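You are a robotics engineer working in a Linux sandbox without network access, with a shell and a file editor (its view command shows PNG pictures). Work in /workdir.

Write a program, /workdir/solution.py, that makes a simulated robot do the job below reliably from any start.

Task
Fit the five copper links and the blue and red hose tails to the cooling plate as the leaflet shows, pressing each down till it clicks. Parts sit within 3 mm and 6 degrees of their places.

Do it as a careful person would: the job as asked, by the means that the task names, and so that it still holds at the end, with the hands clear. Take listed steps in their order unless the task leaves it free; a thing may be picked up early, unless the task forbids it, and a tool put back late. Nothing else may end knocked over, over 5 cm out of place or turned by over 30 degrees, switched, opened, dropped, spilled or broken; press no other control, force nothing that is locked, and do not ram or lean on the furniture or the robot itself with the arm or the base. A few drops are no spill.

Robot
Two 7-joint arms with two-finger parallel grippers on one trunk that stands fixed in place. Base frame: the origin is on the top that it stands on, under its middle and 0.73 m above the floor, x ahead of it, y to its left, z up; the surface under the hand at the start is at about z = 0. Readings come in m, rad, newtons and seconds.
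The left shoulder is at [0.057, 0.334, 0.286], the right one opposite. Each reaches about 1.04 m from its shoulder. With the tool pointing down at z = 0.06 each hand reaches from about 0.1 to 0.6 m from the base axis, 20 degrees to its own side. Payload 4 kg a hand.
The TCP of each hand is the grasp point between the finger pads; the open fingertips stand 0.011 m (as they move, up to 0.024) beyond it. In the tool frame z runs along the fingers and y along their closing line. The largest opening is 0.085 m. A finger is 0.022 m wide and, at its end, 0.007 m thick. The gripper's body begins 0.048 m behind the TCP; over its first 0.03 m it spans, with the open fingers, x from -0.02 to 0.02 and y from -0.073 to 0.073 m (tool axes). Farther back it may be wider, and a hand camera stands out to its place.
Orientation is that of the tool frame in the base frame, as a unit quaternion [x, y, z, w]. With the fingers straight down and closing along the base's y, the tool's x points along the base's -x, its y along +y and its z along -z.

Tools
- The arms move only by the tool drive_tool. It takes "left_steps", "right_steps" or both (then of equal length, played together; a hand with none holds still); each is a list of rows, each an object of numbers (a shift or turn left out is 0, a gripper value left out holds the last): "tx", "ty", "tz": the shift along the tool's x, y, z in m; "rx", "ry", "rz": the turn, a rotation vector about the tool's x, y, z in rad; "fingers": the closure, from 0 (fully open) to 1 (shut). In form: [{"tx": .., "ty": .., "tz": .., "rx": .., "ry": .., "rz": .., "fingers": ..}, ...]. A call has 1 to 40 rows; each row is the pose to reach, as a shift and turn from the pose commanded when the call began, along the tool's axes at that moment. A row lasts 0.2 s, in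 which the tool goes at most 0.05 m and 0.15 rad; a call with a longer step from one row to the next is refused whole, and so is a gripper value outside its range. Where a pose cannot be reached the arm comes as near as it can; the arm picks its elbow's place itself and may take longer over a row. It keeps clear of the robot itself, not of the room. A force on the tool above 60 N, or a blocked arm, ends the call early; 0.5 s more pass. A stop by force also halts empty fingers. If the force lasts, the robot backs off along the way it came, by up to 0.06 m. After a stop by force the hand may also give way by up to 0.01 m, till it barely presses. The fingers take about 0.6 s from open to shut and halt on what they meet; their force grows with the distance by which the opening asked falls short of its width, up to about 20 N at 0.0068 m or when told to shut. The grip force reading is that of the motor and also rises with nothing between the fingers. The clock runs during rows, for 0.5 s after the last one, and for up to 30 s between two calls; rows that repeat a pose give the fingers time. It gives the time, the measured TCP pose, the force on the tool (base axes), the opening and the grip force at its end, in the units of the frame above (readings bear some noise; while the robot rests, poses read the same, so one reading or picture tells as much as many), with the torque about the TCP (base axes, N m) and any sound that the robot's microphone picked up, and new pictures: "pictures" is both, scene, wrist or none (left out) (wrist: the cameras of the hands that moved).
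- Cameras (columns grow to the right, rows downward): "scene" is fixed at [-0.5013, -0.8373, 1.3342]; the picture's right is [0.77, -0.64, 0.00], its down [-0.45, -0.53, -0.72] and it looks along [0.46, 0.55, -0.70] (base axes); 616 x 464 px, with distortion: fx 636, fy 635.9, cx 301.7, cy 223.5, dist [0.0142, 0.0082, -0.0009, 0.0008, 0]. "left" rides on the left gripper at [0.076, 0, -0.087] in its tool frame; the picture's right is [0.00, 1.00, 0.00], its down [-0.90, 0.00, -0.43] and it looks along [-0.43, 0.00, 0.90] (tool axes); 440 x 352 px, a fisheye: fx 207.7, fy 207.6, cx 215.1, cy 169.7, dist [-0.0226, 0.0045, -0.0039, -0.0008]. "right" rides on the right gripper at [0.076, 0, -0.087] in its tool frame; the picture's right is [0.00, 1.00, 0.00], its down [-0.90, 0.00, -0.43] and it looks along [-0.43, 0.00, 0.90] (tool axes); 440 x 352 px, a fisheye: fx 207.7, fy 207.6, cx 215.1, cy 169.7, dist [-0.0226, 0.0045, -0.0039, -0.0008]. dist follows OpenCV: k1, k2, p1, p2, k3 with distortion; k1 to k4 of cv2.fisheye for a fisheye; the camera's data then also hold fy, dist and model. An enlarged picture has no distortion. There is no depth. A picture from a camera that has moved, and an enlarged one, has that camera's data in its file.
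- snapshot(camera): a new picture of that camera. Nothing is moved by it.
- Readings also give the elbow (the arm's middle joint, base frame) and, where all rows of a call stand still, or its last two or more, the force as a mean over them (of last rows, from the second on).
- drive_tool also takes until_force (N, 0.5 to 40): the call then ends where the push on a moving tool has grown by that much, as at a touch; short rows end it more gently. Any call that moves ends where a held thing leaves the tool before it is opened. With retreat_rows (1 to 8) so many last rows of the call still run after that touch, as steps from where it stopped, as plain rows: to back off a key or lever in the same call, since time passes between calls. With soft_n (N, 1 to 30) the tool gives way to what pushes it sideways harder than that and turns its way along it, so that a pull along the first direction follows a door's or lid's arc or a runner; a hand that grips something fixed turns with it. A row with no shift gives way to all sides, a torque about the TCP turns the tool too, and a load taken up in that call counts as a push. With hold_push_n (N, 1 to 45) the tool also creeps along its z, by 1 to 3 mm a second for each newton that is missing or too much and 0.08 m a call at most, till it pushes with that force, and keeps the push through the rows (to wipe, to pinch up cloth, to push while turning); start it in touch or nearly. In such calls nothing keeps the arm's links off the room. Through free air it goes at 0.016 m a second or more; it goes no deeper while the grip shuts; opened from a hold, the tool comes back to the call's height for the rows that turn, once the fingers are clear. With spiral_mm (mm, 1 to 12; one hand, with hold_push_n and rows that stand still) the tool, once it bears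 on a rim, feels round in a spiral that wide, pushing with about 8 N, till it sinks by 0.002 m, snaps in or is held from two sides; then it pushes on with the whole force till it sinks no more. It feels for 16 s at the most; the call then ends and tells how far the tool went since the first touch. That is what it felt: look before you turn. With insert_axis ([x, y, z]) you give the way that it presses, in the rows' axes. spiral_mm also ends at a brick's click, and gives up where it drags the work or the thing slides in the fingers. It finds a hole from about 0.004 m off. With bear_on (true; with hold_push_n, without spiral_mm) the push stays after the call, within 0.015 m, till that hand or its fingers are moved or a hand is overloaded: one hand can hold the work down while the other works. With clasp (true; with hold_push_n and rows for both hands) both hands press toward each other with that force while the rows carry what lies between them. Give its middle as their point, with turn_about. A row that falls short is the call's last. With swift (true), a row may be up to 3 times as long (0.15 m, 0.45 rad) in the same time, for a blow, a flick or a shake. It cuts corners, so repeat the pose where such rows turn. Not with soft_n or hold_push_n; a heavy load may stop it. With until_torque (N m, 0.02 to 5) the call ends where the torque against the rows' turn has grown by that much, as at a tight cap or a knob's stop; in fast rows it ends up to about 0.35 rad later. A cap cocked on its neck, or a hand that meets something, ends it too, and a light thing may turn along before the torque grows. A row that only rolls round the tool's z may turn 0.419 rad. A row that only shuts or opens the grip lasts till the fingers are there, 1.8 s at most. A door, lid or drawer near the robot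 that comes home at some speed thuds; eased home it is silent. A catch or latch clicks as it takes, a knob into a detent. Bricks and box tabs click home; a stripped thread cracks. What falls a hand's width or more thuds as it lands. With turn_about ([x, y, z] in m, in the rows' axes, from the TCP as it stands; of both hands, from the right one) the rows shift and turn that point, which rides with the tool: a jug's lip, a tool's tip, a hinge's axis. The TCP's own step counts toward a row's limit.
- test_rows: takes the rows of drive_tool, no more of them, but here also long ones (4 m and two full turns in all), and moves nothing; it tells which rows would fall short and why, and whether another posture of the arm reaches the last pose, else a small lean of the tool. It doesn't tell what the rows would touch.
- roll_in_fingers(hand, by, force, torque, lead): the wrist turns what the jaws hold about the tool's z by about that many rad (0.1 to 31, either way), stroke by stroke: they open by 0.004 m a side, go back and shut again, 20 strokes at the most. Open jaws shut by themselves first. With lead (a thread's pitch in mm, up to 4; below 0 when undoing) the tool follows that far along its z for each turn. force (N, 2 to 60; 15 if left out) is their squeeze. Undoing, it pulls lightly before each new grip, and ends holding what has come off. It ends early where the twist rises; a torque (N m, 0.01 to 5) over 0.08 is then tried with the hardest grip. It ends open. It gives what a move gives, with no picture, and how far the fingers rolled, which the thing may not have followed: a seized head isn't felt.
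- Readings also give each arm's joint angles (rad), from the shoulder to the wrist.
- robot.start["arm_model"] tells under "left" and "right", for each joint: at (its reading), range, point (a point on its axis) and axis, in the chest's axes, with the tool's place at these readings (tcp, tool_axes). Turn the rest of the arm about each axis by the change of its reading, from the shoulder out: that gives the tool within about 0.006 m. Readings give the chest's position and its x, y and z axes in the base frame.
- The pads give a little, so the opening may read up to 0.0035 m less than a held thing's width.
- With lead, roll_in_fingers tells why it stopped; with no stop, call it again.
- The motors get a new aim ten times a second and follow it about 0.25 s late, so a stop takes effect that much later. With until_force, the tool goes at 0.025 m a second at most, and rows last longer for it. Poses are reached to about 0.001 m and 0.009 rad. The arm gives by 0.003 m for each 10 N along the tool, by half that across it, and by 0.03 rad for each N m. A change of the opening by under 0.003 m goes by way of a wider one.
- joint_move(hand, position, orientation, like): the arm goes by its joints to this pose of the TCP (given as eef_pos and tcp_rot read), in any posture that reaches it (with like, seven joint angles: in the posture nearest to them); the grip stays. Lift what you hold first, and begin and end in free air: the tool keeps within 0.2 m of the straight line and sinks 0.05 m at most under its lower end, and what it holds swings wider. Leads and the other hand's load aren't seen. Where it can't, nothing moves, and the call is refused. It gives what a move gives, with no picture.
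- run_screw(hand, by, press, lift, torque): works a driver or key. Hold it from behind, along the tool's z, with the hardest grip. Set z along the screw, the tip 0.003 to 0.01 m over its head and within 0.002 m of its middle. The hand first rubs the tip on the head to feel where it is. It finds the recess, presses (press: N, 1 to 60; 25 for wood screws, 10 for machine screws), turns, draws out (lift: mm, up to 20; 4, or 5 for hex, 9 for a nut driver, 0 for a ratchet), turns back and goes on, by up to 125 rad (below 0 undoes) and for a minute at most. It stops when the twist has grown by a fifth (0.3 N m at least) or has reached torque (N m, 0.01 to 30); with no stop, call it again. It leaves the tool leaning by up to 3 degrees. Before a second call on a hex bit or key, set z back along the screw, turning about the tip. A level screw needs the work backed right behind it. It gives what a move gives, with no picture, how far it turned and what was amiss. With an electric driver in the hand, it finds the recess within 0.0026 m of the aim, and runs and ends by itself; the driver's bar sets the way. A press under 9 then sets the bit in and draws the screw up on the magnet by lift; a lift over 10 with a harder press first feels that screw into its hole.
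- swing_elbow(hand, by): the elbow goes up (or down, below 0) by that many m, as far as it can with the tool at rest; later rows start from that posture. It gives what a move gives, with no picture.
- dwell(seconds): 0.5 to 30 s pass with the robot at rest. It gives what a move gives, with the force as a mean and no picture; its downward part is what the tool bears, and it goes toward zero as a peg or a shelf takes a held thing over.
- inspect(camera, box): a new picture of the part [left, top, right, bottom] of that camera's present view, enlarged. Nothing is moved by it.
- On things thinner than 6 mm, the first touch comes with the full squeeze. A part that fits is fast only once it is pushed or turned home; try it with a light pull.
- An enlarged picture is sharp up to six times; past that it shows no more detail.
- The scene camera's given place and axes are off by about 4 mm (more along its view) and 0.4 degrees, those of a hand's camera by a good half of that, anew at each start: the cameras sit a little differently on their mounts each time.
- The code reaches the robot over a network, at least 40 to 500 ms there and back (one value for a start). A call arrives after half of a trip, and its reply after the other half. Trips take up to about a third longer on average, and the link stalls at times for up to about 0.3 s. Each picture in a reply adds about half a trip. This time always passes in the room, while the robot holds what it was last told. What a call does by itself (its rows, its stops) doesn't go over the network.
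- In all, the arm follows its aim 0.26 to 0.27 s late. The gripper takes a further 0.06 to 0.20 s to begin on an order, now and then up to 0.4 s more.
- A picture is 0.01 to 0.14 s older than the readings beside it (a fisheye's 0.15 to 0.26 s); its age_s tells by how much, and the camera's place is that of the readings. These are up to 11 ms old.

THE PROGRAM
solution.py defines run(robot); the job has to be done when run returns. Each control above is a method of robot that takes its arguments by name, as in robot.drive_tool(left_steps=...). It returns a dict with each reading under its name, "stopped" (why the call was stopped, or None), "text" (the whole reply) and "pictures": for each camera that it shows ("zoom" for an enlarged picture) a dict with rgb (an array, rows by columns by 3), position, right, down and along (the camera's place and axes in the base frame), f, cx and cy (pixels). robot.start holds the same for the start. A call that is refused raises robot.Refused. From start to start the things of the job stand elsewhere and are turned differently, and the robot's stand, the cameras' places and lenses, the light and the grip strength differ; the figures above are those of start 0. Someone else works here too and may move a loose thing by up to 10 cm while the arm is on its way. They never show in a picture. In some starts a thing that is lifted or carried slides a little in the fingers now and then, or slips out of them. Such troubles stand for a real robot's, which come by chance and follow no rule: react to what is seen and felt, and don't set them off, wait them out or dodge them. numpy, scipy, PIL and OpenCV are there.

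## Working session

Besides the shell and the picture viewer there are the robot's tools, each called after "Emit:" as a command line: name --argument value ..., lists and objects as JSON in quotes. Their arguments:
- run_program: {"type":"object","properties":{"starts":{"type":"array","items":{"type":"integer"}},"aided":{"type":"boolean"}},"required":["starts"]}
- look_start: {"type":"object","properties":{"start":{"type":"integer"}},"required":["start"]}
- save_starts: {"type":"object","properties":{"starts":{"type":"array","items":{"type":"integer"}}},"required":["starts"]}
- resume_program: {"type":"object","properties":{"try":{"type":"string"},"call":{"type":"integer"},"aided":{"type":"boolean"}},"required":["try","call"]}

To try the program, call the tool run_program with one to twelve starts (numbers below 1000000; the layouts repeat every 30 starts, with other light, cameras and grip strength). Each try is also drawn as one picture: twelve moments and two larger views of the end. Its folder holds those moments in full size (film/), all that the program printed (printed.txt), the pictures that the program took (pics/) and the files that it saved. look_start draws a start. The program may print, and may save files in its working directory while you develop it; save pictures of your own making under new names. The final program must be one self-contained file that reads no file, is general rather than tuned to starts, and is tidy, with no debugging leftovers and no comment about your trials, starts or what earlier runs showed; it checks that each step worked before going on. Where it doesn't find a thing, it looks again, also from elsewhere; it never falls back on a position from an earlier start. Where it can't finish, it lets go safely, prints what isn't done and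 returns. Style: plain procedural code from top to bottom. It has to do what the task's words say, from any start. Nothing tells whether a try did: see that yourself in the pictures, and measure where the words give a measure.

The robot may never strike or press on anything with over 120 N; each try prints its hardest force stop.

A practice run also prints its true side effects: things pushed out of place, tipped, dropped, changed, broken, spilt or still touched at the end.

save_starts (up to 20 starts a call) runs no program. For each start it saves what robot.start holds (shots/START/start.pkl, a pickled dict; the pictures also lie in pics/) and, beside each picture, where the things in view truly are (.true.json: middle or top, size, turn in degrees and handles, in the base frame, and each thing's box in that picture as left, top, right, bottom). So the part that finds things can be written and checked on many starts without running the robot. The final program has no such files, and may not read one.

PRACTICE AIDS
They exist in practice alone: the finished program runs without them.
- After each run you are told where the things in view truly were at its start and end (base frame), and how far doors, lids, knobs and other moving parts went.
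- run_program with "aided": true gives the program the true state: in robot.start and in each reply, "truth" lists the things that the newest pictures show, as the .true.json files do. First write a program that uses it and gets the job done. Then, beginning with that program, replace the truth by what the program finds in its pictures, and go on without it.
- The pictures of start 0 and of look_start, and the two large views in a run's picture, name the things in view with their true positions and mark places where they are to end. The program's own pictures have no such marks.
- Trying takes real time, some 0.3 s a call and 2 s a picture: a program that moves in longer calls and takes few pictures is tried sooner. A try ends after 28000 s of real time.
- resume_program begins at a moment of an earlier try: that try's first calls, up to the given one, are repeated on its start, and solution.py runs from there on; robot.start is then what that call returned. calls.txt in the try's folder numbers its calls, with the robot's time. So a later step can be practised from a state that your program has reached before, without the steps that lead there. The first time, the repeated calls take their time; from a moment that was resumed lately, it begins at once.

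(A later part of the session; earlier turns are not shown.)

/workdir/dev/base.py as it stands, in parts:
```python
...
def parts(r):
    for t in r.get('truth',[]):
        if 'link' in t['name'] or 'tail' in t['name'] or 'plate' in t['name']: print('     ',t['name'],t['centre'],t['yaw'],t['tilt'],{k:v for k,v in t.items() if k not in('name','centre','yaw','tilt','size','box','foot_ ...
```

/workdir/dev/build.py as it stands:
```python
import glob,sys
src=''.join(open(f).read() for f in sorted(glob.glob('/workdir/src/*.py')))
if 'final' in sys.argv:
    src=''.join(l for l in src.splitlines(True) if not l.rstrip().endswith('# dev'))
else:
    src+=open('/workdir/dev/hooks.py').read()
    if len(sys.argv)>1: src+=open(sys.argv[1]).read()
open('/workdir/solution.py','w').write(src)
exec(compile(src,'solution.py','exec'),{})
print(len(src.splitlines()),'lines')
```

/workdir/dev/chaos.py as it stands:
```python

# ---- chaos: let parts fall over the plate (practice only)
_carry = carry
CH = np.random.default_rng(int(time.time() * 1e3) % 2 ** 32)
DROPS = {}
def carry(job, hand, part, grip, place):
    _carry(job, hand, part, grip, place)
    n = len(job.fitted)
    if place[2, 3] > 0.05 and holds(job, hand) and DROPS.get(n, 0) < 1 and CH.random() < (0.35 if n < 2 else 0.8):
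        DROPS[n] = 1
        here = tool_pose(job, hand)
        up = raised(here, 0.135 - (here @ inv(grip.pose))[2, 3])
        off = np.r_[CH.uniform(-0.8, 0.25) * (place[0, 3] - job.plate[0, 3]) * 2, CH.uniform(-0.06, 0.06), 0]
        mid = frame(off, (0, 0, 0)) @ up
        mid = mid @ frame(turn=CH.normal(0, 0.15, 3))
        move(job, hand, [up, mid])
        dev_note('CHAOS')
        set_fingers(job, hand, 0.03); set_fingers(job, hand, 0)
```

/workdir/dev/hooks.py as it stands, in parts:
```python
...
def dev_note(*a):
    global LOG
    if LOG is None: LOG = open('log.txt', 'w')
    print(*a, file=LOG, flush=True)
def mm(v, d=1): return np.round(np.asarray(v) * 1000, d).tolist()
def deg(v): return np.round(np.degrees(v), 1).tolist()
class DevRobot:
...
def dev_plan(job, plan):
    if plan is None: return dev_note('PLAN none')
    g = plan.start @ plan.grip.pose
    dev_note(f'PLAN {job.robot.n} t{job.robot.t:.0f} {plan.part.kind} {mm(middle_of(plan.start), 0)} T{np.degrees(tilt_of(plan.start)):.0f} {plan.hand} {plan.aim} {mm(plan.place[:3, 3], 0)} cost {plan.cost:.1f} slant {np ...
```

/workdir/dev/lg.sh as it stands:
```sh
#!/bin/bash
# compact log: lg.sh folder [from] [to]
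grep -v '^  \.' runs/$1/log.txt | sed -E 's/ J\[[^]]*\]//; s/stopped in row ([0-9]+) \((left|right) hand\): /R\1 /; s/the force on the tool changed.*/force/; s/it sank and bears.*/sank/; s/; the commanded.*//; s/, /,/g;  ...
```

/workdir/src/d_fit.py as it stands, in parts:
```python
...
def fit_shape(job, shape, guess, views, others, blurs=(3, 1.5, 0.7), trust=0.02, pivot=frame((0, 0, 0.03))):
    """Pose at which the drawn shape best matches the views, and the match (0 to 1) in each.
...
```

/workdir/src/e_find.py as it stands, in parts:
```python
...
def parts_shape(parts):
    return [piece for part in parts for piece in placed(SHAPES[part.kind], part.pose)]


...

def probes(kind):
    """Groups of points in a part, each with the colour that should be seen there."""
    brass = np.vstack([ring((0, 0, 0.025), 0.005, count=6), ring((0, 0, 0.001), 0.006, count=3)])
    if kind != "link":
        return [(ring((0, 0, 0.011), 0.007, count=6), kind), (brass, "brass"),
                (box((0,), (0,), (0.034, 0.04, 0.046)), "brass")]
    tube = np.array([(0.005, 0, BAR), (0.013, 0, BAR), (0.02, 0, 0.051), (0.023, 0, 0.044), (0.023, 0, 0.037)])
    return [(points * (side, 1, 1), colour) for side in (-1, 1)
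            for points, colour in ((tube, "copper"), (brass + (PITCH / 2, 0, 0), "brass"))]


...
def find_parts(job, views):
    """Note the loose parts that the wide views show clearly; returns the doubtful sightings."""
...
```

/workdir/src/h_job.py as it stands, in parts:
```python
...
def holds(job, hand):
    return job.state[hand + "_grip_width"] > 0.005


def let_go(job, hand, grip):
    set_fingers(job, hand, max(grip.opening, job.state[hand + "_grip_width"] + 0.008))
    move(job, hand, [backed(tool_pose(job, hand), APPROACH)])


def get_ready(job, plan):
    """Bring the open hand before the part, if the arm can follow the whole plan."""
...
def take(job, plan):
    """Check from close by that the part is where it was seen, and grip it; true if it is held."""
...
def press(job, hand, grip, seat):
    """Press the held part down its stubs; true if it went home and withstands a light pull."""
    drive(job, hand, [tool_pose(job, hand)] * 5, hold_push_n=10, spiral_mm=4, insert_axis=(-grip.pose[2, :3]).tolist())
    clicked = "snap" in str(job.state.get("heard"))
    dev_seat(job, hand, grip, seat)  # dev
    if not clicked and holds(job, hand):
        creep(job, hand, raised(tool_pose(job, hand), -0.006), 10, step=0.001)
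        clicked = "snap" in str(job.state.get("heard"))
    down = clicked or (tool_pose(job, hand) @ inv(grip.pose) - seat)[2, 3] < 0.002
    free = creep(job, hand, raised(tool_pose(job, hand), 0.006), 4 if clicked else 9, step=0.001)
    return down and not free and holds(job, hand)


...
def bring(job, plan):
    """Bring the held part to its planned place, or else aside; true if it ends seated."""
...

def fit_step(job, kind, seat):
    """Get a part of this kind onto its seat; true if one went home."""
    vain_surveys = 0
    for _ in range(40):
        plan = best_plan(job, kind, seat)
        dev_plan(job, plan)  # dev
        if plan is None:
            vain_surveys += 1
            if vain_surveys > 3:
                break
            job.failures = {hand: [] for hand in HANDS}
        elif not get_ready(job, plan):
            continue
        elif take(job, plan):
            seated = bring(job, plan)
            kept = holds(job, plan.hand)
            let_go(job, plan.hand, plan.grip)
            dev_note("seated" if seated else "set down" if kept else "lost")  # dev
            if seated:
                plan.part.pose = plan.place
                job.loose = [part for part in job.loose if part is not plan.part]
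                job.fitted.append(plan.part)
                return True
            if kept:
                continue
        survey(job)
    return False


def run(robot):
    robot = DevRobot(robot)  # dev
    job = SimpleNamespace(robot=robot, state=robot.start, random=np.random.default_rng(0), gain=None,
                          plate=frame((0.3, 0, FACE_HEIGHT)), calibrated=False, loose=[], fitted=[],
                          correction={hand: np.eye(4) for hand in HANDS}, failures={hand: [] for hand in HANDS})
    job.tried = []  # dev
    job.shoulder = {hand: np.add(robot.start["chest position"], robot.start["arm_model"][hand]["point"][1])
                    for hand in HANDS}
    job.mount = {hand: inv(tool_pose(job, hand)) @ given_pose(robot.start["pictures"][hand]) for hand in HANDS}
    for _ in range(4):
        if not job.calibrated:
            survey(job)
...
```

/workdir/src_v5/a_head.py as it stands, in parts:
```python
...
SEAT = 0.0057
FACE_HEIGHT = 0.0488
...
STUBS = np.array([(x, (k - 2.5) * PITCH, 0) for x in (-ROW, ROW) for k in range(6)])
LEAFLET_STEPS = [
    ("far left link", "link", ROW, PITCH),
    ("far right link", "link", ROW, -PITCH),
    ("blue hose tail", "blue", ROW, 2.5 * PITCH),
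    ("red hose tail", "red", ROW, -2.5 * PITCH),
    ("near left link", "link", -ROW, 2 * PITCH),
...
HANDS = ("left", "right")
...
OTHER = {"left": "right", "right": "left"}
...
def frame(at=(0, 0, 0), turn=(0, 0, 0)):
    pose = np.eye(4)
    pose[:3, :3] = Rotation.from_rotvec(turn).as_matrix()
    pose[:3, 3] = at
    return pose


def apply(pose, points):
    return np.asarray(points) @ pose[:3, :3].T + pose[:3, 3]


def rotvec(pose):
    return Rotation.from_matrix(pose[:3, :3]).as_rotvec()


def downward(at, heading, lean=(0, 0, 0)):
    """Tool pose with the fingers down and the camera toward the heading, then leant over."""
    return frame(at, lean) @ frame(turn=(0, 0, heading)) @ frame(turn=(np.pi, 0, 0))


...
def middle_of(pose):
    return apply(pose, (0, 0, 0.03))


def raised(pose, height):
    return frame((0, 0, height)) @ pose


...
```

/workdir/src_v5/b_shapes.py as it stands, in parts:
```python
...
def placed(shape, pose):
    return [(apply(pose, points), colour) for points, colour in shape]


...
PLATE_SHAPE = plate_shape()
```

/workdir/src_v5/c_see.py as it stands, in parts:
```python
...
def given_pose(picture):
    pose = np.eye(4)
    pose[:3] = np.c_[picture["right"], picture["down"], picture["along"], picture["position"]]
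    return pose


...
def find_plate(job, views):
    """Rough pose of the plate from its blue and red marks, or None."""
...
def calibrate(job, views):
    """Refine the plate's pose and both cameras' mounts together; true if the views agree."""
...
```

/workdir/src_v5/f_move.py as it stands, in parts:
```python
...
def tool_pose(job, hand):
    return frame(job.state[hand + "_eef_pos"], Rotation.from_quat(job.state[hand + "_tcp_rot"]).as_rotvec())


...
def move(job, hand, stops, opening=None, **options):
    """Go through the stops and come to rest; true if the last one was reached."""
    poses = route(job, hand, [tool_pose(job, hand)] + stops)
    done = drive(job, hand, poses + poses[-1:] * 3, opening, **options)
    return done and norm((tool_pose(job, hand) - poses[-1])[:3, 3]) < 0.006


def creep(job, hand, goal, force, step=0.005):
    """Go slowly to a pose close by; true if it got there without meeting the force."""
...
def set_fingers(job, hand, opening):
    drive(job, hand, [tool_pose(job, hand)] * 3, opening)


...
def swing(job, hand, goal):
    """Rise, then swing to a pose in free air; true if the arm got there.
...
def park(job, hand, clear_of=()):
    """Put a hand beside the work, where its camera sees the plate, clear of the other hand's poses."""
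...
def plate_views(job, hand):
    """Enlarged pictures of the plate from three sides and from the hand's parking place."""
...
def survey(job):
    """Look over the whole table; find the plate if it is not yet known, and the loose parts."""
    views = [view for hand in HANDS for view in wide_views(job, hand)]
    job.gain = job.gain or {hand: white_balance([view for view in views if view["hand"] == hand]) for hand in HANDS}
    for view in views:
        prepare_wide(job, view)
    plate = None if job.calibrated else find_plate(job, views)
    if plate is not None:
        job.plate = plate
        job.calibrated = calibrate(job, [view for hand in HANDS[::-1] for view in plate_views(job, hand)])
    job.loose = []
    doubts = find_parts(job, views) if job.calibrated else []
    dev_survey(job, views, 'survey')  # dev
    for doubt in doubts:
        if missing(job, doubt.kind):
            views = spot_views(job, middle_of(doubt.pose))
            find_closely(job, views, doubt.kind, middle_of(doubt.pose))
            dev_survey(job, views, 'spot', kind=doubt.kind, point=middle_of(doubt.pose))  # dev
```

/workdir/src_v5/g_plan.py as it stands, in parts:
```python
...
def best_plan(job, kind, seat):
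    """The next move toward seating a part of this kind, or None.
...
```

```bash
cd /workdir && python3 - <<'EOF'
s=open('src/f_move.py').read()
old=s[s.index("    plate = None if job.calibrated else find_plate(job, views)"):s.index("    doubts = find_parts(job, views) if job.calibrated else []")]
new='''    job.loose, job.in_doubt, plate = [], False, find_plate(job, views)
    if job.calibrated:
        follow_plate(job, views, [job.plate] if plate is None else [job.plate, plate])
    elif plate is not None:
        job.plate = plate
        job.calibrated = calibrate(job, [view for hand in HANDS[::-1] for view in plate_views(job, hand)])
'''
s=s.replace(old,new).replace('"""Look over the whole table; find the plate if it is not yet known, and the loose parts."""','"""Look over the whole table for the plate and the loose parts."""')
open('src/f_move.py','w').write(s)

s=open('src/e_find.py').read()
s=s.replace('''def probes(kind):''','''def follow_plate(job, views, guesses):
    """If the plate has slid on its board, note its new place and that of the parts fitted to it."""
    shape = placed(placed(PLATE_SHAPE, job.plate) + parts_shape(job.fitted), inv(job.plate))
    views = sorted(views, key=lambda view: norm(view["position"] - guesses[-1][:3, 3]))[:4]
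    level = np.array([0.02, 0.02, 1000, 1000, 1000, 0.02])
    fits = [fit_shape(job, shape, guess, views, [], (4, 2, 1.2), level) for guess in guesses]
    pose, match = max(fits, key=lambda fit: fit[1].mean())
    dev_note("PLATE", np.round(match, 2), mm((pose - job.plate)[:3, 3]), deg(rotvec(pose @ inv(job.plate))))  # dev
    if match.mean() > 0.5 and norm(apply(pose, STUBS) - apply(job.plate, STUBS), axis=1).max() > 0.001:
        for part in job.fitted:
            part.pose = pose @ inv(job.plate) @ part.pose
        job.plate = pose


def probes(kind):''')
open('src/e_find.py','w').write(s)

s=open('src/h_job.py').read()
old=s[s.index("    down = clicked or (tool_pose"):s.index("    free = creep(job, hand, raised(tool_pose(job, hand), 0.006)")]
new='''    off = (tool_pose(job, hand) @ inv(grip.pose) - seat)[:3, 3]
    job.in_doubt |= not clicked or norm(off[:2]) > 0.0015
'''
s=s.replace(old,new).replace("    return down and not free and holds(job, hand)","    return (clicked or off[2] < 0.002) and not free and holds(job, hand)")
s=s.replace('''    """Press the held part down its stubs; true if it went home and withstands a light pull."""
''','''    """Press the held part down its stubs; true if it went home and withstands a light pull.

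    A press that ends off the mark may have pushed the plate along, which calls for a new survey.
    """
''')
old=s[s.index("def fit_step"):]
new='''def fit_step(job, kind, seat):
    """Get a part of this kind onto a seat of the plate; true if one went home."""
    vain_surveys = 0
    for _ in range(40):
        if job.in_doubt:
            survey(job)
        plan = best_plan(job, kind, job.plate @ seat)
        dev_plan(job, plan)  # dev
        if plan is None:
            vain_surveys += 1
            if vain_surveys > 4:
                break
            job.in_doubt, job.failures = True, {hand: [] for hand in HANDS}
        elif not get_ready(job, plan):
            continue
        elif not take(job, plan):
            job.in_doubt = True
        else:
            seated = bring(job, plan)
            dev_note("seated" if seated else "set down" if holds(job, plan.hand) else "lost")  # dev
            job.in_doubt |= not holds(job, plan.hand)
            let_go(job, plan.hand, plan.grip)
            if seated:
                plan.part.pose = plan.place
                job.loose = [part for part in job.loose if part is not plan.part]
                job.fitted.append(plan.part)
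                return True
    return False


def run(robot):
    robot = DevRobot(robot)  # dev
    job = SimpleNamespace(robot=robot, state=robot.start, random=np.random.default_rng(0), gain=None,
                          plate=frame((0.3, 0, FACE_HEIGHT)), calibrated=False, in_doubt=True, loose=[], fitted=[],
                          correction={hand: np.eye(4) for hand in HANDS}, failures={hand: [] for hand in HANDS})
    job.tried = []  # dev
    job.shoulder = {hand: np.add(robot.start["chest position"], robot.start["arm_model"][hand]["point"][1])
                    for hand in HANDS}
    job.mount = {hand: inv(tool_pose(job, hand)) @ given_pose(robot.start["pictures"][hand]) for hand in HANDS}
    for _, kind, x, y in LEAFLET_STEPS:
        if not fit_step(job, kind, frame((x, y, SEAT), (0, 0, np.pi / 2))):
            break
    for hand in HANDS:
        park(job, hand)
    left_out = [step[0] for step in LEAFLET_STEPS[len(job.fitted):]]
    print("Not done: " + ", ".join(left_out) if left_out else "All seven parts are home.")
'''
s=s.replace(old,new)
open('src/h_job.py','w').write(s)
EOF
cat dev/sum.py; bash dev/lg.sh 018_start17 | sed -n '/^PLAN 174/,/^PLAN 239/p'; bash dev/lg.sh 018_start28 | sed -n '/^PLAN 102/,/^PLAN 183/p'
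```

```text
# one-line-per-run digest of logs: sum.py 'runs/014*'
import glob,re,sys
for d in sorted(sum([glob.glob(a) for a in sys.argv[1:]],[])):
    o=[]
    for l in open(d+'/log.txt'):
        m=re.match(r'PLAN (\d+) t\d+ (\w+) \[.*?\] T(\d+) (\w+) (\w+) .* cost ([\d.]+)',l)
        if m: o.append(f" {m[1]}:{m[2][0]}"+(f"T{m[3]}" if int(m[3])>25 else '')+('' if m[5]=='seat' else '-'+m[5])+(f"c{float(m[6]):.0f}" if float(m[6])>6 else ''))
        elif l.startswith('PLAN none'): o.append(' NONE')
        elif l.startswith('seated'): o.append('+')
        elif l.startswith('set down'): o.append('_')
        elif l.startswith('lost'): o.append('!lost')
        elif l.startswith('SURVEY'): o.append(' S')
        elif l.startswith('SPOT'): o.append('o' if re.match(r'SPOT \d+ t\d+ NOT',l) else 'O')
        elif l.startswith(' heldbad'): o.append('?')
        elif l.startswith(' seat off') and 'snap' not in l: o.append('x')
        elif 'REFUSED' in l: o.append('R')
        elif 'fall short' in l: o.append('F')
        elif l.startswith('CHAOS'): o.append('#')
    print(d[5:],''.join(o))
PLAN 174 t429 link [108,184,7] T98 right lie [234,205,24] cost 7.8 slant 80 lean 18 tw -1.1/1.6 w20/40
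 before 180 link [0.94] shift [0.5,0.7,0.7] turn [-1.9,-0.1,-1] | [-0.5,0.9,-0.9] yaw 0.7 tilt 95.8/98
 held 190 link [0.88 0.63] shift [0.3,-0.3,-0.6] turn [4.6,0.5,4] | [-0.5,0.3,-1.7] yaw -0.3 tilt 102.5/100
  ! 195 t494 drive r n20 {'uf': 2.5} p[283.3,218.5,39.6] w0.0187 F[0.1,0.3,-1.4]  R14 force
set down
PLAN 197 t498 link [261,209,20] T102 right lie [234,245,24] cost 2.8 slant 80 lean 23 tw 0.4/1.5 w20/40
 before 203 link [0.93] shift [-0,0.1,-0.7] turn [-4.7,0.1,-0.8] | [-0.4,0.6,-0.8] yaw -0.1 tilt 97.8/98
 held 211 link [0.86 0.61] shift [0.3,-1.7,-0.4] turn [3.1,0.6,2.8] | [-0,0.3,-1.5] yaw -0.2 tilt 101.1/98
  ! 214 t547 drive r n22 {'uf': 2.5} p[263.6,256.1,41.1] w0.019 F[-0.3,-0.9,1]  R7 force
set down
PLAN 216 t552 link [261,230,22] T98 left stand [320,190,12] cost 3.8 slant 57 lean 41 tw -0.1/-2.0 w20/40
 before 222 link [0.95] shift [-0.5,-0.6,0.3] turn [-0.1,-0.4,0.1] | [-0.9,1.2,0.2] yaw -0.3 tilt 97.8/98
 held 234 link [0.94 0.92] shift [0.5,0.3,2.4] turn [-1.6,0.3,-0.8] | [0.5,0.1,0.8] yaw 0.3 tilt 1.6/1
  ! 237 t603 drive l n21 {'uf': 2.5} p[342.2,208.7,37.6] w0.0187 F[-1.3,0.2,1]  R7 force
set down
PLAN 239 t607 link [320,190,43] T0 right seat [229,-137,54] cost 1.6 slant 15 lean 15 tw -1.0/0.9 w9/29
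PLAN 102 t240 link [217,-348,38] T14 right stand [300,-350,11] cost 2.5 slant 42 lean 28 tw 0.2/0.0 w9/29
 before 107 link [0.97] shift [0.3,2.6,-0.5] turn [-5.3,-1.8,0.4] | [-0.1,0.1,-0.3] yaw -0.3 tilt 16.6/16
 held 114 link [0.98 0.95] shift [-0.8,-0.1,0] turn [-0.2,1.2,0.2] | [-1.1,-0.3,0.5] yaw -0.0 tilt 1.0/0
  ! 117 t272 drive r n21 {'uf': 2.5} p[302.7,-350,69.8] w0.0101 F[-0.2,0.1,1.1]  R7 force
set down
PLAN 119 t275 red [163,-272,30] T0 left stand [300,150,11] cost 4.5 slant 28 lean 28 tw -1.2/-1.9 w10/30
 before 125 red [0.92] shift [0.2,0.4,0.4] turn [-0.3,-0.3,0.7] | [-0.2,-0.2,0.6] yaw 0.0 tilt 0.4/0
 held 133 red [0.95 0.92] shift [-0,-0.5,0.2] turn [-0.8,0,-1.2] | [-0.9,-0.9,0.4] yaw 0.0 tilt 0.9/0
  ! 136 t316 drive l n22 {'uf': 2.5} p[305.7,160.2,69.2] w0.0105 F[0.8,0.5,-0.1]  R8 force
set down
PLAN 138 t320 blue [169,-305,7] T90 left lie [380,160,22] cost 16.4 slant 103 lean 12 tw 1.0/-1.0 w20/29
 before 144 blue [0.98] shift [0.4,0.6,0.8] turn [0.8,1.4,-0.2] | [-2,0.4,-1.1] yaw 0.0 tilt 91.1/92
 held 153 blue [0.87 0.83] shift [0.2,-2.2,0.3] turn [4.2,0.2,-0.7] | [-0.6,2,-3.9] yaw 0.0 tilt 96.0/93
  ! 156 t372 drive l n22 {'uf': 2.5} p[380.2,168.1,40.2] w0.0184 F[-0.1,-0.2,-0.2]  R10 force
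set down
PLAN 158 t375 blue [379,189,18] T92 left stand [380,190,11] cost 5.5 slant 57 lean 35 tw 1.5/-2.0 w20/40
 before 164 blue [0.94] shift [-0.3,-2.7,-1.8] turn [-0.6,0.3,0.2] | [0.1,0.2,0.2] yaw 0.0 tilt 92.4/92
 held 178 blue [0.82 0.94] shift [0.3,0.2,0.2] turn [2.9,0.2,-2.7] | [-0,-1.2,-0.2] yaw 0.0 tilt 3.1/1
  ! 181 t435 drive l n22 {'uf': 2.5} p[380.2,210.2,41] w0.0185 F[0.2,0.5,0.8]  R8 force
set down
PLAN 183 t438 blue [381,189,42] T0 left seat [347,20,54] cost 0.5 slant 0 lean 0 tw -0.1/1.9 w10/30
```

```bash
cd /workdir && cat > dev/chaos2.py <<'EOF'

# ---- chaos 2: push the plate behind the program's back (practice only)
_fit_step = fit_step
CH = np.random.default_rng(int(time.time() * 1e3) % 2 ** 32)
def fit_step(job, kind, seat):
    n = len(job.fitted)
    if n in (1, 4):
        for hand, s in (('left', 1), ('right', -1)):
            at = apply(job.plate, (0.03, s * 0.165, 0)); at[2] = 0.05
            if all(norm((middle_of(p.pose) - at)[:2]) > 0.07 for p in job.loose):
                far = CH.choice([0.004, 0.008, 0.02])
                park(job, OTHER[hand]); swing(job, hand, downward(at + (0, 0, 0.16), 0)); set_fingers(job, hand, 0)
                move(job, hand, [downward(at, 0)])
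                creep(job, hand, downward(at - (0, s * (0.013 + far), 0), 0), 25, step=0.003)
                dev_note('CHAOS push', far, job.state[hand + '_wrist_force'], [t['centre'] for t in job.robot.truth if 'plate' in t['name']])
                move(job, hand, [downward(at, 0), downward(at + (0, 0, 0.16), 0)])
                break
    return _fit_step(job, kind, seat)
EOF
sed -i "s/        elif l.startswith('CHAOS'): o.append('#')/        elif l.startswith('CHAOS'): o.append('#')\n        elif l.startswith('PLATE') and max(map(abs,eval(re.findall(r'\\\\[[^]]*\\\\]',l)[1])))>.9: o.append(' P'+re.findall(r'\\\\[[^]]*\\\\]',l)[1].replace(' ',''))/" dev/sum.py; tail -3 dev/sum.py; python3 dev/build.py dev/chaos2.py
```

```text
        elif l.startswith('CHAOS'): o.append('#')
        elif l.startswith('PLATE') and max(map(abs,eval(re.findall(r'\[[^]]*\]',l)[1])))>.9: o.append(' P'+re.findall(r'\[[^]]*\]',l)[1].replace(' ',''))
    print(d[5:],''.join(o))
1344 lines
```

Emit:
run_program --starts '[11,20,23,24]' --aided true

```text
start 11: the program ran to its end; ended at 1003 s after 375 calls; force stops 0; side effects: none; picture: runs/019_start11/film.png
truly, at the start (base frame, m): copper link middle [0.236, 0.303, 0.042], turned -122.0 degrees; copper link middle [0.193, 0.192, 0.03], turned -79.0 degrees; copper link middle [0.197, 0.027, 0.037], turned -34.0 degrees; copper link middle [0.368, -0.182, 0.042], turned -175.0 degrees; copper link middle [0.41, 0.096, 0.042], turned 83.0 degrees; blue hose tail middle [0.396, -0.353, 0.038], turned 147.0 degrees; red hose tail middle [0.486, -0.249, 0.026], turned 2.0 degrees; leaflet middle [0.592, 0.026, 0.133], turned -91.0 degrees; orange polishing cloth middle [0.566, 0.451, 0.021]; cooling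 plate middle [0.313, 0.005, 0.042], turned -90.0 degrees; cooling kit board middle [0.343, 0.005, 0.018], turned -90.0 degrees
truly, at the end (base frame, m): copper link middle [0.276, -0.116, 0.084], turned -91.0 degrees; copper link middle [0.279, -0.024, 0.084], turned -92.0 degrees; copper link middle [0.345, -0.072, 0.084], turned -91.0 degrees; copper link middle [0.348, 0.02, 0.084], turned -92.0 degrees; copper link middle [0.282, 0.068, 0.084], turned 88.0 degrees; blue hose tail middle [0.35, 0.088, 0.081], turned 146.0 degrees; red hose tail middle [0.343, -0.141, 0.081], turned -11.0 degrees; blue t-shirt middle [0.605, -0.392, 0.044]; orange polishing cloth middle [0.566, 0.451, 0.021]; leaflet middle [0.592, 0.026, 0.133], turned -91.0 degrees; cooling kit board middle [0.343, 0.005, 0.018], turned -90.0 degrees; cooling plate middle [0.313, -0.025, 0.042], turned -92.0 degrees
All seven parts are home.

start 20: the program ran to its end; ended at 963 s after 399 calls; force stops 0; side effects: none; picture: runs/019_start20/film.png
truly, at the start (base frame, m): copper link middle [0.439, 0.114, 0.042], turned 128.0 degrees; copper link middle [0.188, 0.299, 0.03], turned -78.0 degrees; copper link middle [0.288, 0.312, 0.042], turned -3.0 degrees; copper link middle [0.423, -0.331, 0.042], turned 120.0 degrees; copper link middle [0.255, -0.292, 0.042], turned 18.0 degrees; blue hose tail middle [0.503, -0.235, 0.026], turned -106.0 degrees; red hose tail middle [0.165, -0.209, 0.026], turned -121.0 degrees; leaflet middle [0.587, 0.041, 0.133], turned -90.0 degrees; blue t-shirt middle [0.605, -0.392, 0.044]; cooling plate middle [0.313, 0.005, 0.042], turned -90.0 degrees; cooling kit board middle [0.343, 0.005, 0.018], turned -90.0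 degrees; orange polishing cloth middle [0.566, 0.451, 0.021]
truly, at the end (base frame, m): copper link middle [0.345, 0.031, 0.084], turned 90.0 degrees; copper link middle [0.276, -0.106, 0.084], turned -90.0 degrees; copper link middle [0.278, 0.078, 0.084], turned -91.0 degrees; copper link middle [0.345, -0.061, 0.084], turned -90.0 degrees; copper link middle [0.277, -0.014, 0.084], turned 90.0 degrees; blue hose tail middle [0.346, 0.1, 0.081], turned -106.0 degrees; red hose tail middle [0.344, -0.13, 0.081], turned 150.0 degrees; blue t-shirt middle [0.605, -0.392, 0.044]; orange polishing cloth middle [0.566, 0.451, 0.021]; leaflet middle [0.587, 0.041, 0.133], turned -90.0 degrees; cooling kit board middle [0.343, 0.005, 0.018], turned -90.0 degrees; cooling plate middle [0.311, -0.015, 0.042], turned -90.0 degrees
All seven parts are home.

start 23: the program ran to its end; ended at 821 s after 362 calls; force stops 0; side effects: none; picture: runs/019_start23/film.png
truly, at the start (base frame, m): copper link middle [0.209, 0.111, 0.037], turned -114.0 degrees; copper link middle [0.438, 0.148, 0.042], turned 111.0 degrees; copper link middle [0.292, 0.252, 0.042], turned -18.0 degrees; copper link middle [0.171, -0.17, 0.03], turned -6.0 degrees; copper link middle [0.184, -0.216, 0.036], turned 9.0 degrees; blue hose tail middle [0.228, -0.06, 0.038], turned 89.0 degrees; red hose tail middle [0.453, 0.038, 0.038], turned -41.0 degrees; cooling plate middle [0.313, 0.005, 0.042], turned -90.0 degrees; cooling kit board middle [0.343, 0.005, 0.018], turned -90.0 degrees; leaflet middle [0.609, 0.082, 0.133], turned -93.0 degrees; orange polishing cloth middle [0.566, 0.451, 0.021]
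truly, at the end (base frame, m): copper link middle [0.345, -0.063, 0.084], turned -90.0 degrees; copper link middle [0.346, 0.029, 0.084], turned 89.0 degrees; copper link middle [0.278, 0.075, 0.084], turned -91.0 degrees; copper link middle [0.277, -0.017, 0.084], turned -91.0 degrees; copper link middle [0.276, -0.109, 0.084], turned 90.0 degrees; blue hose tail middle [0.346, 0.098, 0.081], turned 132.0 degrees; red hose tail middle [0.344, -0.132, 0.081], turned -130.0 degrees; blue t-shirt middle [0.605, -0.392, 0.044]; orange polishing cloth middle [0.566, 0.451, 0.021]; leaflet middle [0.609, 0.082, 0.133], turned -93.0 degrees; cooling kit board middle [0.343, 0.005, 0.018], turned -90.0 degrees; cooling plate middle [0.311, -0.017, 0.042], turned -91.0 degrees
All seven parts are home.

start 24: the program ran to its end; ended at 1160 s after 462 calls; force stops 0; side effects: none; picture: runs/019_start24/film.png
truly, at the start (base frame, m): copper link middle [0.215, 0.276, 0.042], turned 92.0 degrees; copper link middle [0.375, 0.299, 0.042], turned 0.0 degrees; copper link middle [0.432, 0.13, 0.042], turned 127.0 degrees; copper link middle [0.178, -0.27, 0.03], turned -48.0 degrees; copper link middle [0.421, -0.293, 0.042], turned -64.0 degrees; blue hose tail middle [0.426, 0.027, 0.038], turned -105.0 degrees; red hose tail middle [0.214, -0.075, 0.038], turned -85.0 degrees; cooling plate middle [0.313, 0.005, 0.042], turned -90.0 degrees; leaflet middle [0.622, 0.008, 0.133], turned -88.0 degrees; cooling kit board middle [0.343, 0.005, 0.018], turned -90.0 degrees; blue t-shirt middle [0.605, -0.392, 0.044]; orange polishing cloth middle [0.566, 0.451, 0.021]
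truly, at the end (base frame, m): copper link middle [0.281, 0.063, 0.084], turned 88.0 degrees; copper link middle [0.345, -0.077, 0.084], turned -92.0 degrees; copper link middle [0.348, 0.015, 0.084], turned 88.0 degrees; copper link middle [0.278, -0.029, 0.084], turned -92.0 degrees; copper link middle [0.275, -0.121, 0.084], turned 88.0 degrees; blue hose tail middle [0.35, 0.084, 0.081], turned -16.0 degrees; red hose tail middle [0.342, -0.146, 0.081], turned -177.0 degrees; blue t-shirt middle [0.605, -0.392, 0.044]; orange polishing cloth middle [0.566, 0.451, 0.021]; cooling kit board middle [0.343, 0.005, 0.018], turned -90.0 degrees; cooling plate middle [0.312, -0.03, 0.042], turned -92.0 degrees; leaflet middle [0.622, 0.008, 0.133], turned -88.0 degrees
All seven parts are home.
```

```bash
cd /workdir; python3 dev/sum.py 'runs/019*'; grep -h CHAOS runs/019*/log.txt; bash dev/lg.sh 019_start24 | sed -n '/^CHAOS/,/^seated/p' | head -90 | cut -c1-160
```

```text
019_start11  SO 61:l+# 86:lxxxx_ P[0.0,-19.0,-0.0] SO 175:l+ 194:b+ 216:r+# 241:lxxxx_ P[0.1,-11.1,0.7] S 316:l+ 335:l+ 354:l+
019_start20  S 54:l+# 77:lxxxx_ P[-0.2,-5.9,-0.0] S 158:l+ 176:b+ 195:r+# 222:lxxxx_ P[-1.7,-13.8,-0.0] S 299:l!lost S 339:l+ 357:l+ 377:l+
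019_start23  SOO 74:l+# 98:lxxx+ P[0.0,-5.5,-0.0] S 172:b+ 193:r+# 220:lxxxx_ P[-1.7,-16.2,-0.0] S 298:l+ 317:l+ 339:l+
019_start24  SO 63:l+# 87:lxxxx_ P[-0.5,-17.5,-0.0] SO 175:l+ 194:b+ 213:r+# 240:lxxxx!lost P[-0.2,-17.3,-0.0] S 321:l!lost S 360:l+ 378:l+ 399:lT98-liec8_ 418:lT98-stand_ 441:l+
CHAOS push 0.02 [0.9, 11.8, 2.3] [[0.313, -0.014, 0.042]]
CHAOS push 0.008 [0.7, 0.4, 0.2] [[0.313, -0.025, 0.042]]
CHAOS push 0.008 [1.4, 13.4, 2.7] [[0.312, -0.001, 0.042]]
CHAOS push 0.004 [-0.7, 0.3, -0.1] [[0.312, -0.014, 0.042]]
CHAOS push 0.004 [1.0, 9.3, 2.3] [[0.313, -0.001, 0.042]]
CHAOS push 0.02 [0.9, 0.6, 1.1] [[0.312, -0.017, 0.042]]
CHAOS push 0.02 [0.3, 12.6, 4.8] [[0.312, -0.012, 0.042]]
CHAOS push 0.02 [0.1, 0.2, 0.0] [[0.312, -0.03, 0.042]]
CHAOS push 0.02 [0.3,12.6,4.8] [[0.312,-0.012,0.042]]
PLAN 87 t233 link [376,300,41] T0 left seat [347,-41,54] cost 0.4 slant 0 lean 0 tw 0.1/-0.7 w9/29
 before 91 link [0.96] shift [-0.9,-0.8,0.1] turn [0.3,0.9,0.3] | [0.2,0.3,-1.3] yaw 0.5 tilt 0.9/0
 held 99 link [0.99 0.97] shift [-0.2,-0.1,-4.4] turn [-0.3,-0.3,0.2] | [-0.5,0.7,0.4] yaw 0.0 tilt 0.2/0
 seat off [0.3,1.8,-6.4] [0.1,0.2,0.8] None : [-0.0005,0.0009,-0.0006]
  ! 103 t281 drive l n8 {'uf': 10} p[347.5,-39.1,110.5] w0.0095 F[-0.9,2,0.5]  R8 force
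 held 108 link [0.99 0.96] shift [0.1,0.3,0.5] turn [0.5,-0.5,0] | [0.4,0.6,-0.1] yaw -0.1 tilt 0.5/0
 seat off [0.2,2.6,-6.2] [-0.4,-0.2,2.6] None h: [0.0017,0.0025,-0.0003]
  ! 112 t314 drive l n8 {'uf': 10} p[346.5,-38.9,110.2] w0.0095 F[0.8,0.2,0.5]  R7 force
 held 116 link [0.99 0.96] shift [0.1,-0.1,-0.5] turn [-0.2,0.5,0] | [-0.1,0.1,-0.3] yaw -0.1 tilt 0.9/1
 seat off [-0.2,2,-4.3] [-0.1,-0.6,1.2] None : [-0.0008,0.0018,-0.0002]
  ! 120 t346 drive l n8 {'uf': 10} p[345.5,-39.6,112.7] w0.0095 F[0.1,1.4,0.1]  R7 force
 held 124 link [0.99 0.96] shift [-0.4,0,-2] turn [0.1,0,0] | [-0.1,0.6,-0.1] yaw 0.3 tilt 0.2/0
  ! 127 t363 drive l n5 {'hp': 10} p[345.3,-37.3,112.3] w0.0095 F[-0.6,0.6,-0.3]  R5 sank
 seat off [-1.3,3.9,-6.5] [-0.2,-0.2,-0.2] None h: [-0.0018,0.0045,-0.006]
  ! 128 t365 drive l n8 {'uf': 10} p[345.7,-36.8,112.4] w0.0095 F[-1,0.6,1.4]  R7 force
  ! 134 t380 drive l n21 {'uf': 2.5} p[338.7,250.1,76.7] w0.0095 F[0,0.9,1]  R7 force
set down
PLATE [0.84 0.81 0.78 0.82] [-0.5,-17.5,-0] [0,-0,-1]
SURVEY 166 t444 l[215,277,41]T0m0.97 l[178,-269,31]T0m0.95 l[339,251,42]T0m0.97 l[422,-293,41]T0m0.97 b[428,28,41]T0m0.92 NOT r[214,-75,41]T0m0.82 r[214,-75,41]
SPOT 175 t470 r[214,-75,42]T0m0.94 NOT r[214,-75,41]T0m0.94
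    | [0.1,-0.3,0.5] yaw 0.0 tilt 0.0/0
PLAN 175 t470 link [339,251,42] T0 left seat [346,-59,54] cost 0.3 slant 0 lean 0 tw -0.2/-0.7 w9/29
 before 180 link [0.98] shift [-0.4,-0.5,-0.2] turn [-0.1,0.5,0.1] | [0.6,0.4,-0.8] yaw -0.1 tilt 0.5/0
 held 188 link [0.99 0.95] shift [-1.2,-0.1,0.2] turn [-0.3,0.2,0.1] | [0.5,0,0.2] yaw 0.2 tilt 0.3/0
  ! 191 t509 drive l n5 {'hp': 10} p[345.6,-59.9,112.7] w0.0096 F[-1.8,-1.1,0.3] snap R5 sank
 seat off [0,0.1,0.4] [0,0.1,0.5] snap : [-0.0006,-0.0003,-0.001]
  ! 192 t511 drive l n8 {'uf': 4} p[345.6,-59.9,112.7] w0.0096 F[-0.1,-1.2,-1.4]  R4 force
seated
CHAOS push 0.02 [0.1,0.2,0] [[0.312,-0.03,0.042]]
PLAN 240 t628 link [422,-293,41] T0 right seat [280,80,54] cost 0.7 slant 0 lean 0 tw -1.2/0.5 w9/29
 before 245 link [0.98] shift [0.2,-0.8,-0.5] turn [0.1,0.8,0.2] | [-0.2,-0.3,-1.9] yaw -0.2 tilt 0.8/0
 held 255 link [0.98 0.97] shift [-0.6,0,-5.9] turn [0.1,0.2,-0.1] | [0.2,0.2,-0.4] yaw -0.4 tilt 0.2/0
 seat off [0.8,0.6,-6.7] [0.8,-0.8,3.7] None touch: [0.001,-0.0008,0]
  ! 259 t690 drive r n8 {'uf': 10} p[279.3,80.5,111.8] w0.0098 F[-1,1.1,0.2]  R8 force
 held 264 link [0.99 0.97] shift [-0.1,-0.2,0.3] turn [-0.4,0.6,-0.1] | [-0.5,-0.3,-0.3] yaw 0.1 tilt 0.7/0
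  ! 267 t708 drive r n5 {'hp': 10} p[277.3,83.8,118.2] w0.0099 F[0.7,0.7,0.2]  R5 sank
 seat off [-2.4,2.7,0.1] [-0.5,-0.2,0.1] None : [-0.0026,0.0031,-0.0061]
  ! 268 t710 drive r n8 {'uf': 10} p[278.8,84,118.2] w0.0099 F[0.6,-1.4,0.8]  R7 force
 held 272 link [0.98 0.97] shift [0.2,0.4,-6.1] turn [0.8,-0.1,0.1] | [-0.2,0.6,-0] yaw 0.2 tilt 0.8/0
 seat off [0.5,3.7,-6.5] [0.1,0.1,1.4] None h: [0.0004,0.0024,-0.0003]
  ! 276 t742 drive r n8 {'uf': 10} p[280.9,83,117.9] w0.0099 F[-0.1,-0.4,0.7]  R8 force
 held 280 link [0.99 0.97] shift [-0.1,-0,0.2] turn [-0.1,0.4,-0.1] | [-0.3,0.2,-0.7] yaw 0.0 tilt 0.3/0
  ! 283 t760 drive r n5 {'hp': 10} p[279.2,82.9,118.1] w0.0099 F[0.8,-1.1,0.5]  R5 sank
 seat off [-1,2.1,-5.9] [-0.5,0.4,0.2] None : [-0.0009,0.0037,-0.0059]
  ! 284 t762 drive r n8 {'uf': 10} p[279.1,82.5,117.9] w0.0099 F[0.2,0.2,0.7]  R7 force
  ! 288 t774 drive r n10  p[358.5,-291,106.4] w0.0 F[0.5,-0.5,0.8]  R10 the held thing left the tool
lost
PLATE [0.87 0.87 0.83 0.86] [-0.2,-17.3,-0] [-0,-0,-0.9]
SURVEY 321 t842 l[215,277,41]T0m0.97 l[178,-270,29]T0m0.95 l[359,-289,42]T0m0.95 NOT
PLAN 321 t842 link [359,-289,42] T0 right seat [281,63,54] cost 0.4 slant 0 lean 0 tw -0.1/0.5 w9/29
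 before 325 link [0.99] shift [-0.8,-0.8,-0.5] turn [0.1,0.3,-0.3] | [0,-0.4,-1.3] yaw 0.1 tilt 0.3/0
  ! 330 t864 drive r n10  p[337.9,-189.2,189.1] w0.0 F[-0.7,-1.3,-0.1]  R1 the held thing left the tool
lost
PLATE [0.87 0.88 0.82 0.82] [0.1,0.1,0.5] [0,-0,-0]
SURVEY 360 t924 l[216,277,41]T0m0.97 l[178,-270,31]T0m0.95 l[407,-106,20]T98m0.95 NOT
PLAN 360 t924 link [216,277,41] T0 left seat [281,63,54] cost 2.2 slant 28 lean 28 tw -1.4/-1.0 w9/29
 before 365 link [0.96] shift [0.4,-0.7,0.1] turn [0.6,-0.2,-0] | [-0.1,0.2,-1.2] yaw -0.1 tilt 0.7/0
 held 372 link [0.95 0.95] shift [0.8,0.1,-0.8] turn [1.5,-0.5,0.3] | [-0.6,0.1,-0.3] yaw 0.3 tilt 1.8/3
  ! 375 t961 drive l n5 {'hp': 10} p[283.2,64,112] w0.0134 F[-1.1,0.2,1.3] snap R5 sank
 seat off [0.6,0.3,-0.9] [0.2,-1,-0.1] snap  [-0.0027,-0.0004,-0.0011]
  ! 376 t962 drive l n7 {'uf': 4} p[283.2,64,112] w0.0134 F[0.1,0,-0.4]  R3 force
seated
```

```bash
cd /workdir; cp -r src src_v6; python3 dev/build.py dev/chaos.py
```

```text
1344 lines
```

Emit:
run_program --starts '[7,12,2,19,21,26]' --aided true

```text
start 7: the program ran to its end; ended at 1290 s after 578 calls; force stops 0; side effects: none; picture: runs/020_start7/film.png
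truly, at the start (base frame, m): copper link middle [0.193, 0.185, 0.037], turned -174.0 degrees; copper link middle [0.185, 0.106, 0.03], turned -44.0 degrees; copper link middle [0.234, 0.358, 0.042], turned 32.0 degrees; copper link middle [0.414, -0.273, 0.042], turned -3.0 degrees; copper link middle [0.309, -0.236, 0.042], turned 99.0 degrees; blue hose tail middle [0.438, -0.179, 0.038], turned 178.0 degrees; red hose tail middle [0.454, -0.084, 0.038], turned -71.0 degrees; orange polishing cloth middle [0.566, 0.501, 0.021]; cooling plate middle [0.313, 0.055, 0.042], turned -90.0 degrees; leaflet middle [0.609, 0.004, 0.133], turned -92.0 degrees; cooling kit board middle [0.343, 0.055, 0.018], turned -90.0 degrees
truly, at the end (base frame, m): copper link middle [0.279, 0.147, 0.084], turned 90.0 degrees; copper link middle [0.347, 0.009, 0.084], turned -90.0 degrees; copper link middle [0.279, 0.055, 0.084], turned 90.0 degrees; copper link middle [0.347, 0.101, 0.084], turned 90.0 degrees; copper link middle [0.279, -0.037, 0.084], turned -90.0 degrees; blue hose tail middle [0.347, 0.17, 0.081], turned 170.0 degrees; red hose tail middle [0.347, -0.06, 0.081], turned 119.0 degrees; orange polishing cloth middle [0.566, 0.501, 0.021]; blue t-shirt middle [0.605, -0.342, 0.044]; leaflet middle [0.609, 0.004, 0.133], turned -92.0 degrees; cooling plate middle [0.313, 0.055, 0.042], turned -90.0 degrees; cooling kit board middle [0.343, 0.055, 0.018], turned -90.0 degrees
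All seven parts are home.

start 12: the program ran to its end; ended at 1830 s after 835 calls; force stops 0; side effects: water in was dropped, not set down; water link was dropped, not set down; picture: runs/020_start12/film.png
truly, at the start (base frame, m): copper link middle [0.142, 0.224, 0.03], turned -67.0 degrees; copper link middle [0.114, 0.021, 0.03], turned -113.0 degrees; copper link middle [0.393, 0.228, 0.042], turned 101.0 degrees; copper link middle [0.177, -0.227, 0.042], turned 139.0 degrees; copper link middle [0.302, -0.349, 0.042], turned -5.0 degrees; blue hose tail middle [0.404, -0.219, 0.038], turned -30.0 degrees; red hose tail middle [0.167, -0.052, 0.038], turned -30.0 degrees; leaflet middle [0.581, 0.08, 0.133], turned -91.0 degrees; orange polishing cloth middle [0.516, 0.451, 0.021]; blue t-shirt middle [0.555, -0.392, 0.044]; cooling plate middle [0.263, 0.005, 0.042], turned -90.0 degrees; cooling kit board middle [0.293, 0.005, 0.018], turned -90.0 degrees
truly, at the end (base frame, m): copper link middle [0.229, 0.097, 0.084], turned -90.0 degrees; copper link middle [0.229, -0.087, 0.084], turned 90.0 degrees; copper link middle [0.297, 0.051, 0.084], turned 90.0 degrees; copper link middle [0.297, -0.041, 0.084], turned 90.0 degrees; copper link middle [0.229, 0.005, 0.084], turned 91.0 degrees; blue hose tail middle [0.297, 0.12, 0.081], turned 165.0 degrees; red hose tail middle [0.297, -0.11, 0.081], turned 36.0 degrees; orange polishing cloth middle [0.516, 0.451, 0.021]; blue t-shirt middle [0.555, -0.392, 0.044]; leaflet middle [0.581, 0.08, 0.133], turned -91.0 degrees; cooling plate middle [0.263, 0.005, 0.042], turned -90.0 degrees; cooling kit board middle [0.293, 0.005, 0.018], turned -90.0 degrees
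All seven parts are home.

start 2: the program ran to its end; ended at 1048 s after 430 calls; force stops 0; side effects: none; picture: runs/020_start2/film.png
truly, at the start (base frame, m): copper link middle [0.197, 0.184, 0.037], turned 175.0 degrees; copper link middle [0.246, 0.289, 0.042], turned 180.0 degrees; copper link middle [0.386, 0.187, 0.042], turned 152.0 degrees; copper link middle [0.453, -0.198, 0.042], turned 91.0 degrees; copper link middle [0.186, -0.127, 0.03], turned 48.0 degrees; blue hose tail middle [0.407, -0.003, 0.038], turned 2.0 degrees; red hose tail middle [0.423, -0.139, 0.038], turned -86.0 degrees; cooling plate middle [0.313, 0.005, 0.042], turned -90.0 degrees; cooling kit board middle [0.343, 0.005, 0.018], turned -90.0 degrees; leaflet middle [0.608, 0.064, 0.133], turned -94.0 degrees; blue t-shirt middle [0.605, -0.392, 0.044]; orange polishing cloth middle [0.566, 0.451, 0.021]
truly, at the end (base frame, m): copper link middle [0.279, 0.005, 0.084], turned 90.0 degrees; copper link middle [0.279, 0.097, 0.084], turned 90.0 degrees; copper link middle [0.347, -0.041, 0.084], turned 90.0 degrees; copper link middle [0.347, 0.051, 0.084], turned 90.0 degrees; copper link middle [0.279, -0.087, 0.084], turned 90.0 degrees; blue hose tail middle [0.347, 0.12, 0.081], turned 78.0 degrees; red hose tail middle [0.347, -0.11, 0.081], turned -173.0 degrees; orange polishing cloth middle [0.566, 0.451, 0.021]; blue t-shirt middle [0.605, -0.392, 0.044]; leaflet middle [0.608, 0.064, 0.133], turned -94.0 degrees; cooling plate middle [0.313, 0.005, 0.042], turned -90.0 degrees; cooling kit board middle [0.343, 0.005, 0.018], turned -90.0 degrees
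All seven parts are home.

start 19: the program ran to its end; ended at 858 s after 398 calls; force stops 0; side effects: none; picture: runs/020_start19/film.png
truly, at the start (base frame, m): copper link middle [0.206, 0.245, 0.037], turned 124.0 degrees; copper link middle [0.191, 0.333, 0.037], turned 21.0 degrees; copper link middle [0.374, 0.294, 0.042], turned 105.0 degrees; copper link middle [0.239, -0.235, 0.042], turned -43.0 degrees; copper link middle [0.3, -0.145, 0.042], turned 77.0 degrees; blue hose tail middle [0.198, 0.106, 0.026], turned 143.0 degrees; red hose tail middle [0.375, -0.295, 0.038], turned 93.0 degrees; leaflet middle [0.604, 0.122, 0.133], turned -90.0 degrees; cooling plate middle [0.313, 0.055, 0.042], turned -90.0 degrees; blue t-shirt middle [0.605, -0.342, 0.044]; cooling kit board middle [0.343, 0.055, 0.018], turned -90.0 degrees; orange polishing cloth middle [0.566, 0.501, 0.021]
truly, at the end (base frame, m): copper link middle [0.279, 0.147, 0.084], turned 90.0 degrees; copper link middle [0.279, 0.055, 0.084], turned 90.0 degrees; copper link middle [0.347, 0.009, 0.084], turned 90.0 degrees; copper link middle [0.279, -0.037, 0.084], turned 90.0 degrees; copper link middle [0.347, 0.101, 0.084], turned 90.0 degrees; blue hose tail middle [0.347, 0.17, 0.081], turned -111.0 degrees; red hose tail middle [0.347, -0.06, 0.081], turned 33.0 degrees; orange polishing cloth middle [0.566, 0.501, 0.021]; blue t-shirt middle [0.605, -0.342, 0.044]; leaflet middle [0.604, 0.122, 0.133], turned -90.0 degrees; cooling plate middle [0.313, 0.055, 0.042], turned -90.0 degrees; cooling kit board middle [0.343, 0.055, 0.018], turned -90.0 degrees
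All seven parts are home.

start 21: the program ran to its end; ended at 1870 s after 729 calls; force stops 0; side effects: none; picture: runs/020_start21/film.png
truly, at the start (base frame, m): copper link middle [0.209, -0.007, 0.037], turned 115.0 degrees; copper link middle [0.302, 0.172, 0.042], turned -77.0 degrees; copper link middle [0.435, 0.19, 0.042], turned 38.0 degrees; copper link middle [0.232, -0.368, 0.042], turned -11.0 degrees; copper link middle [0.417, -0.134, 0.042], turned 142.0 degrees; blue hose tail middle [0.448, -0.415, 0.038], turned -23.0 degrees; red hose tail middle [0.434, -0.25, 0.038], turned -139.0 degrees; leaflet middle [0.605, -0.1, 0.133], turned -95.0 degrees; cooling plate middle [0.313, -0.095, 0.042], turned -90.0 degrees; cooling kit board middle [0.343, -0.095, 0.018], turned -90.0 degrees; blue t-shirt middle [0.605, -0.492, 0.044]; orange polishing cloth middle [0.566, 0.351, 0.021]
truly, at the end (base frame, m): copper link middle [0.279, -0.187, 0.084], turned -90.0 degrees; copper link middle [0.347, -0.049, 0.085], turned -90.0 degrees; copper link middle [0.279, -0.003, 0.084], turned -90.0 degrees; copper link middle [0.279, -0.095, 0.084], turned 90.0 degrees; copper link middle [0.347, -0.141, 0.084], turned -90.0 degrees; blue hose tail middle [0.347, 0.02, 0.081], turned 73.0 degrees; red hose tail middle [0.347, -0.21, 0.081], turned 177.0 degrees; orange polishing cloth middle [0.566, 0.351, 0.021]; blue t-shirt middle [0.605, -0.492, 0.044]; cooling plate middle [0.313, -0.095, 0.042], turned -90.0 degrees; cooling kit board middle [0.343, -0.095, 0.018], turned -90.0 degrees
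All seven parts are home.

start 26: the program ran to its end; ended at 1729 s after 757 calls; force stops 0; side effects: water out was dropped, not set down; water link was dropped, not set down; picture: runs/020_start26/film.png
truly, at the start (base frame, m): copper link middle [0.191, 0.22, 0.037], turned -170.0 degrees; copper link middle [0.386, 0.331, 0.042], turned 7.0 degrees; copper link middle [0.474, 0.25, 0.037], turned 151.0 degrees; copper link middle [0.223, -0.018, 0.042], turned -84.0 degrees; copper link middle [0.403, 0.062, 0.042], turned 87.0 degrees; blue hose tail middle [0.286, -0.29, 0.038], turned -127.0 degrees; red hose tail middle [0.174, -0.222, 0.009], turned 94.0 degrees; orange polishing cloth middle [0.566, 0.451, 0.021]; cooling plate middle [0.313, 0.005, 0.042], turned -90.0 degrees; leaflet middle [0.631, 0.067, 0.133], turned -89.0 degrees; cooling kit board middle [0.343, 0.005, 0.018], turned -90.0 degrees; blue t-shirt middle [0.605, -0.392, 0.044]
truly, at the end (base frame, m): copper link middle [0.279, -0.087, 0.084], turned -90.0 degrees; copper link middle [0.347, 0.051, 0.084], turned -90.0 degrees; copper link middle [0.279, 0.097, 0.084], turned 90.0 degrees; copper link middle [0.347, -0.041, 0.084], turned -90.0 degrees; copper link middle [0.279, 0.005, 0.084], turned -90.0 degrees; blue hose tail middle [0.347, 0.12, 0.081], turned -93.0 degrees; red hose tail middle [0.347, -0.11, 0.081], turned 28.0 degrees; orange polishing cloth middle [0.566, 0.451, 0.021]; blue t-shirt middle [0.605, -0.392, 0.044]; leaflet middle [0.631, 0.067, 0.133], turned -89.0 degrees; cooling plate middle [0.313, 0.005, 0.042], turned -90.0 degrees; cooling kit board middle [0.343, 0.005, 0.018], turned -90.0 degrees
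All seven parts are home.
```

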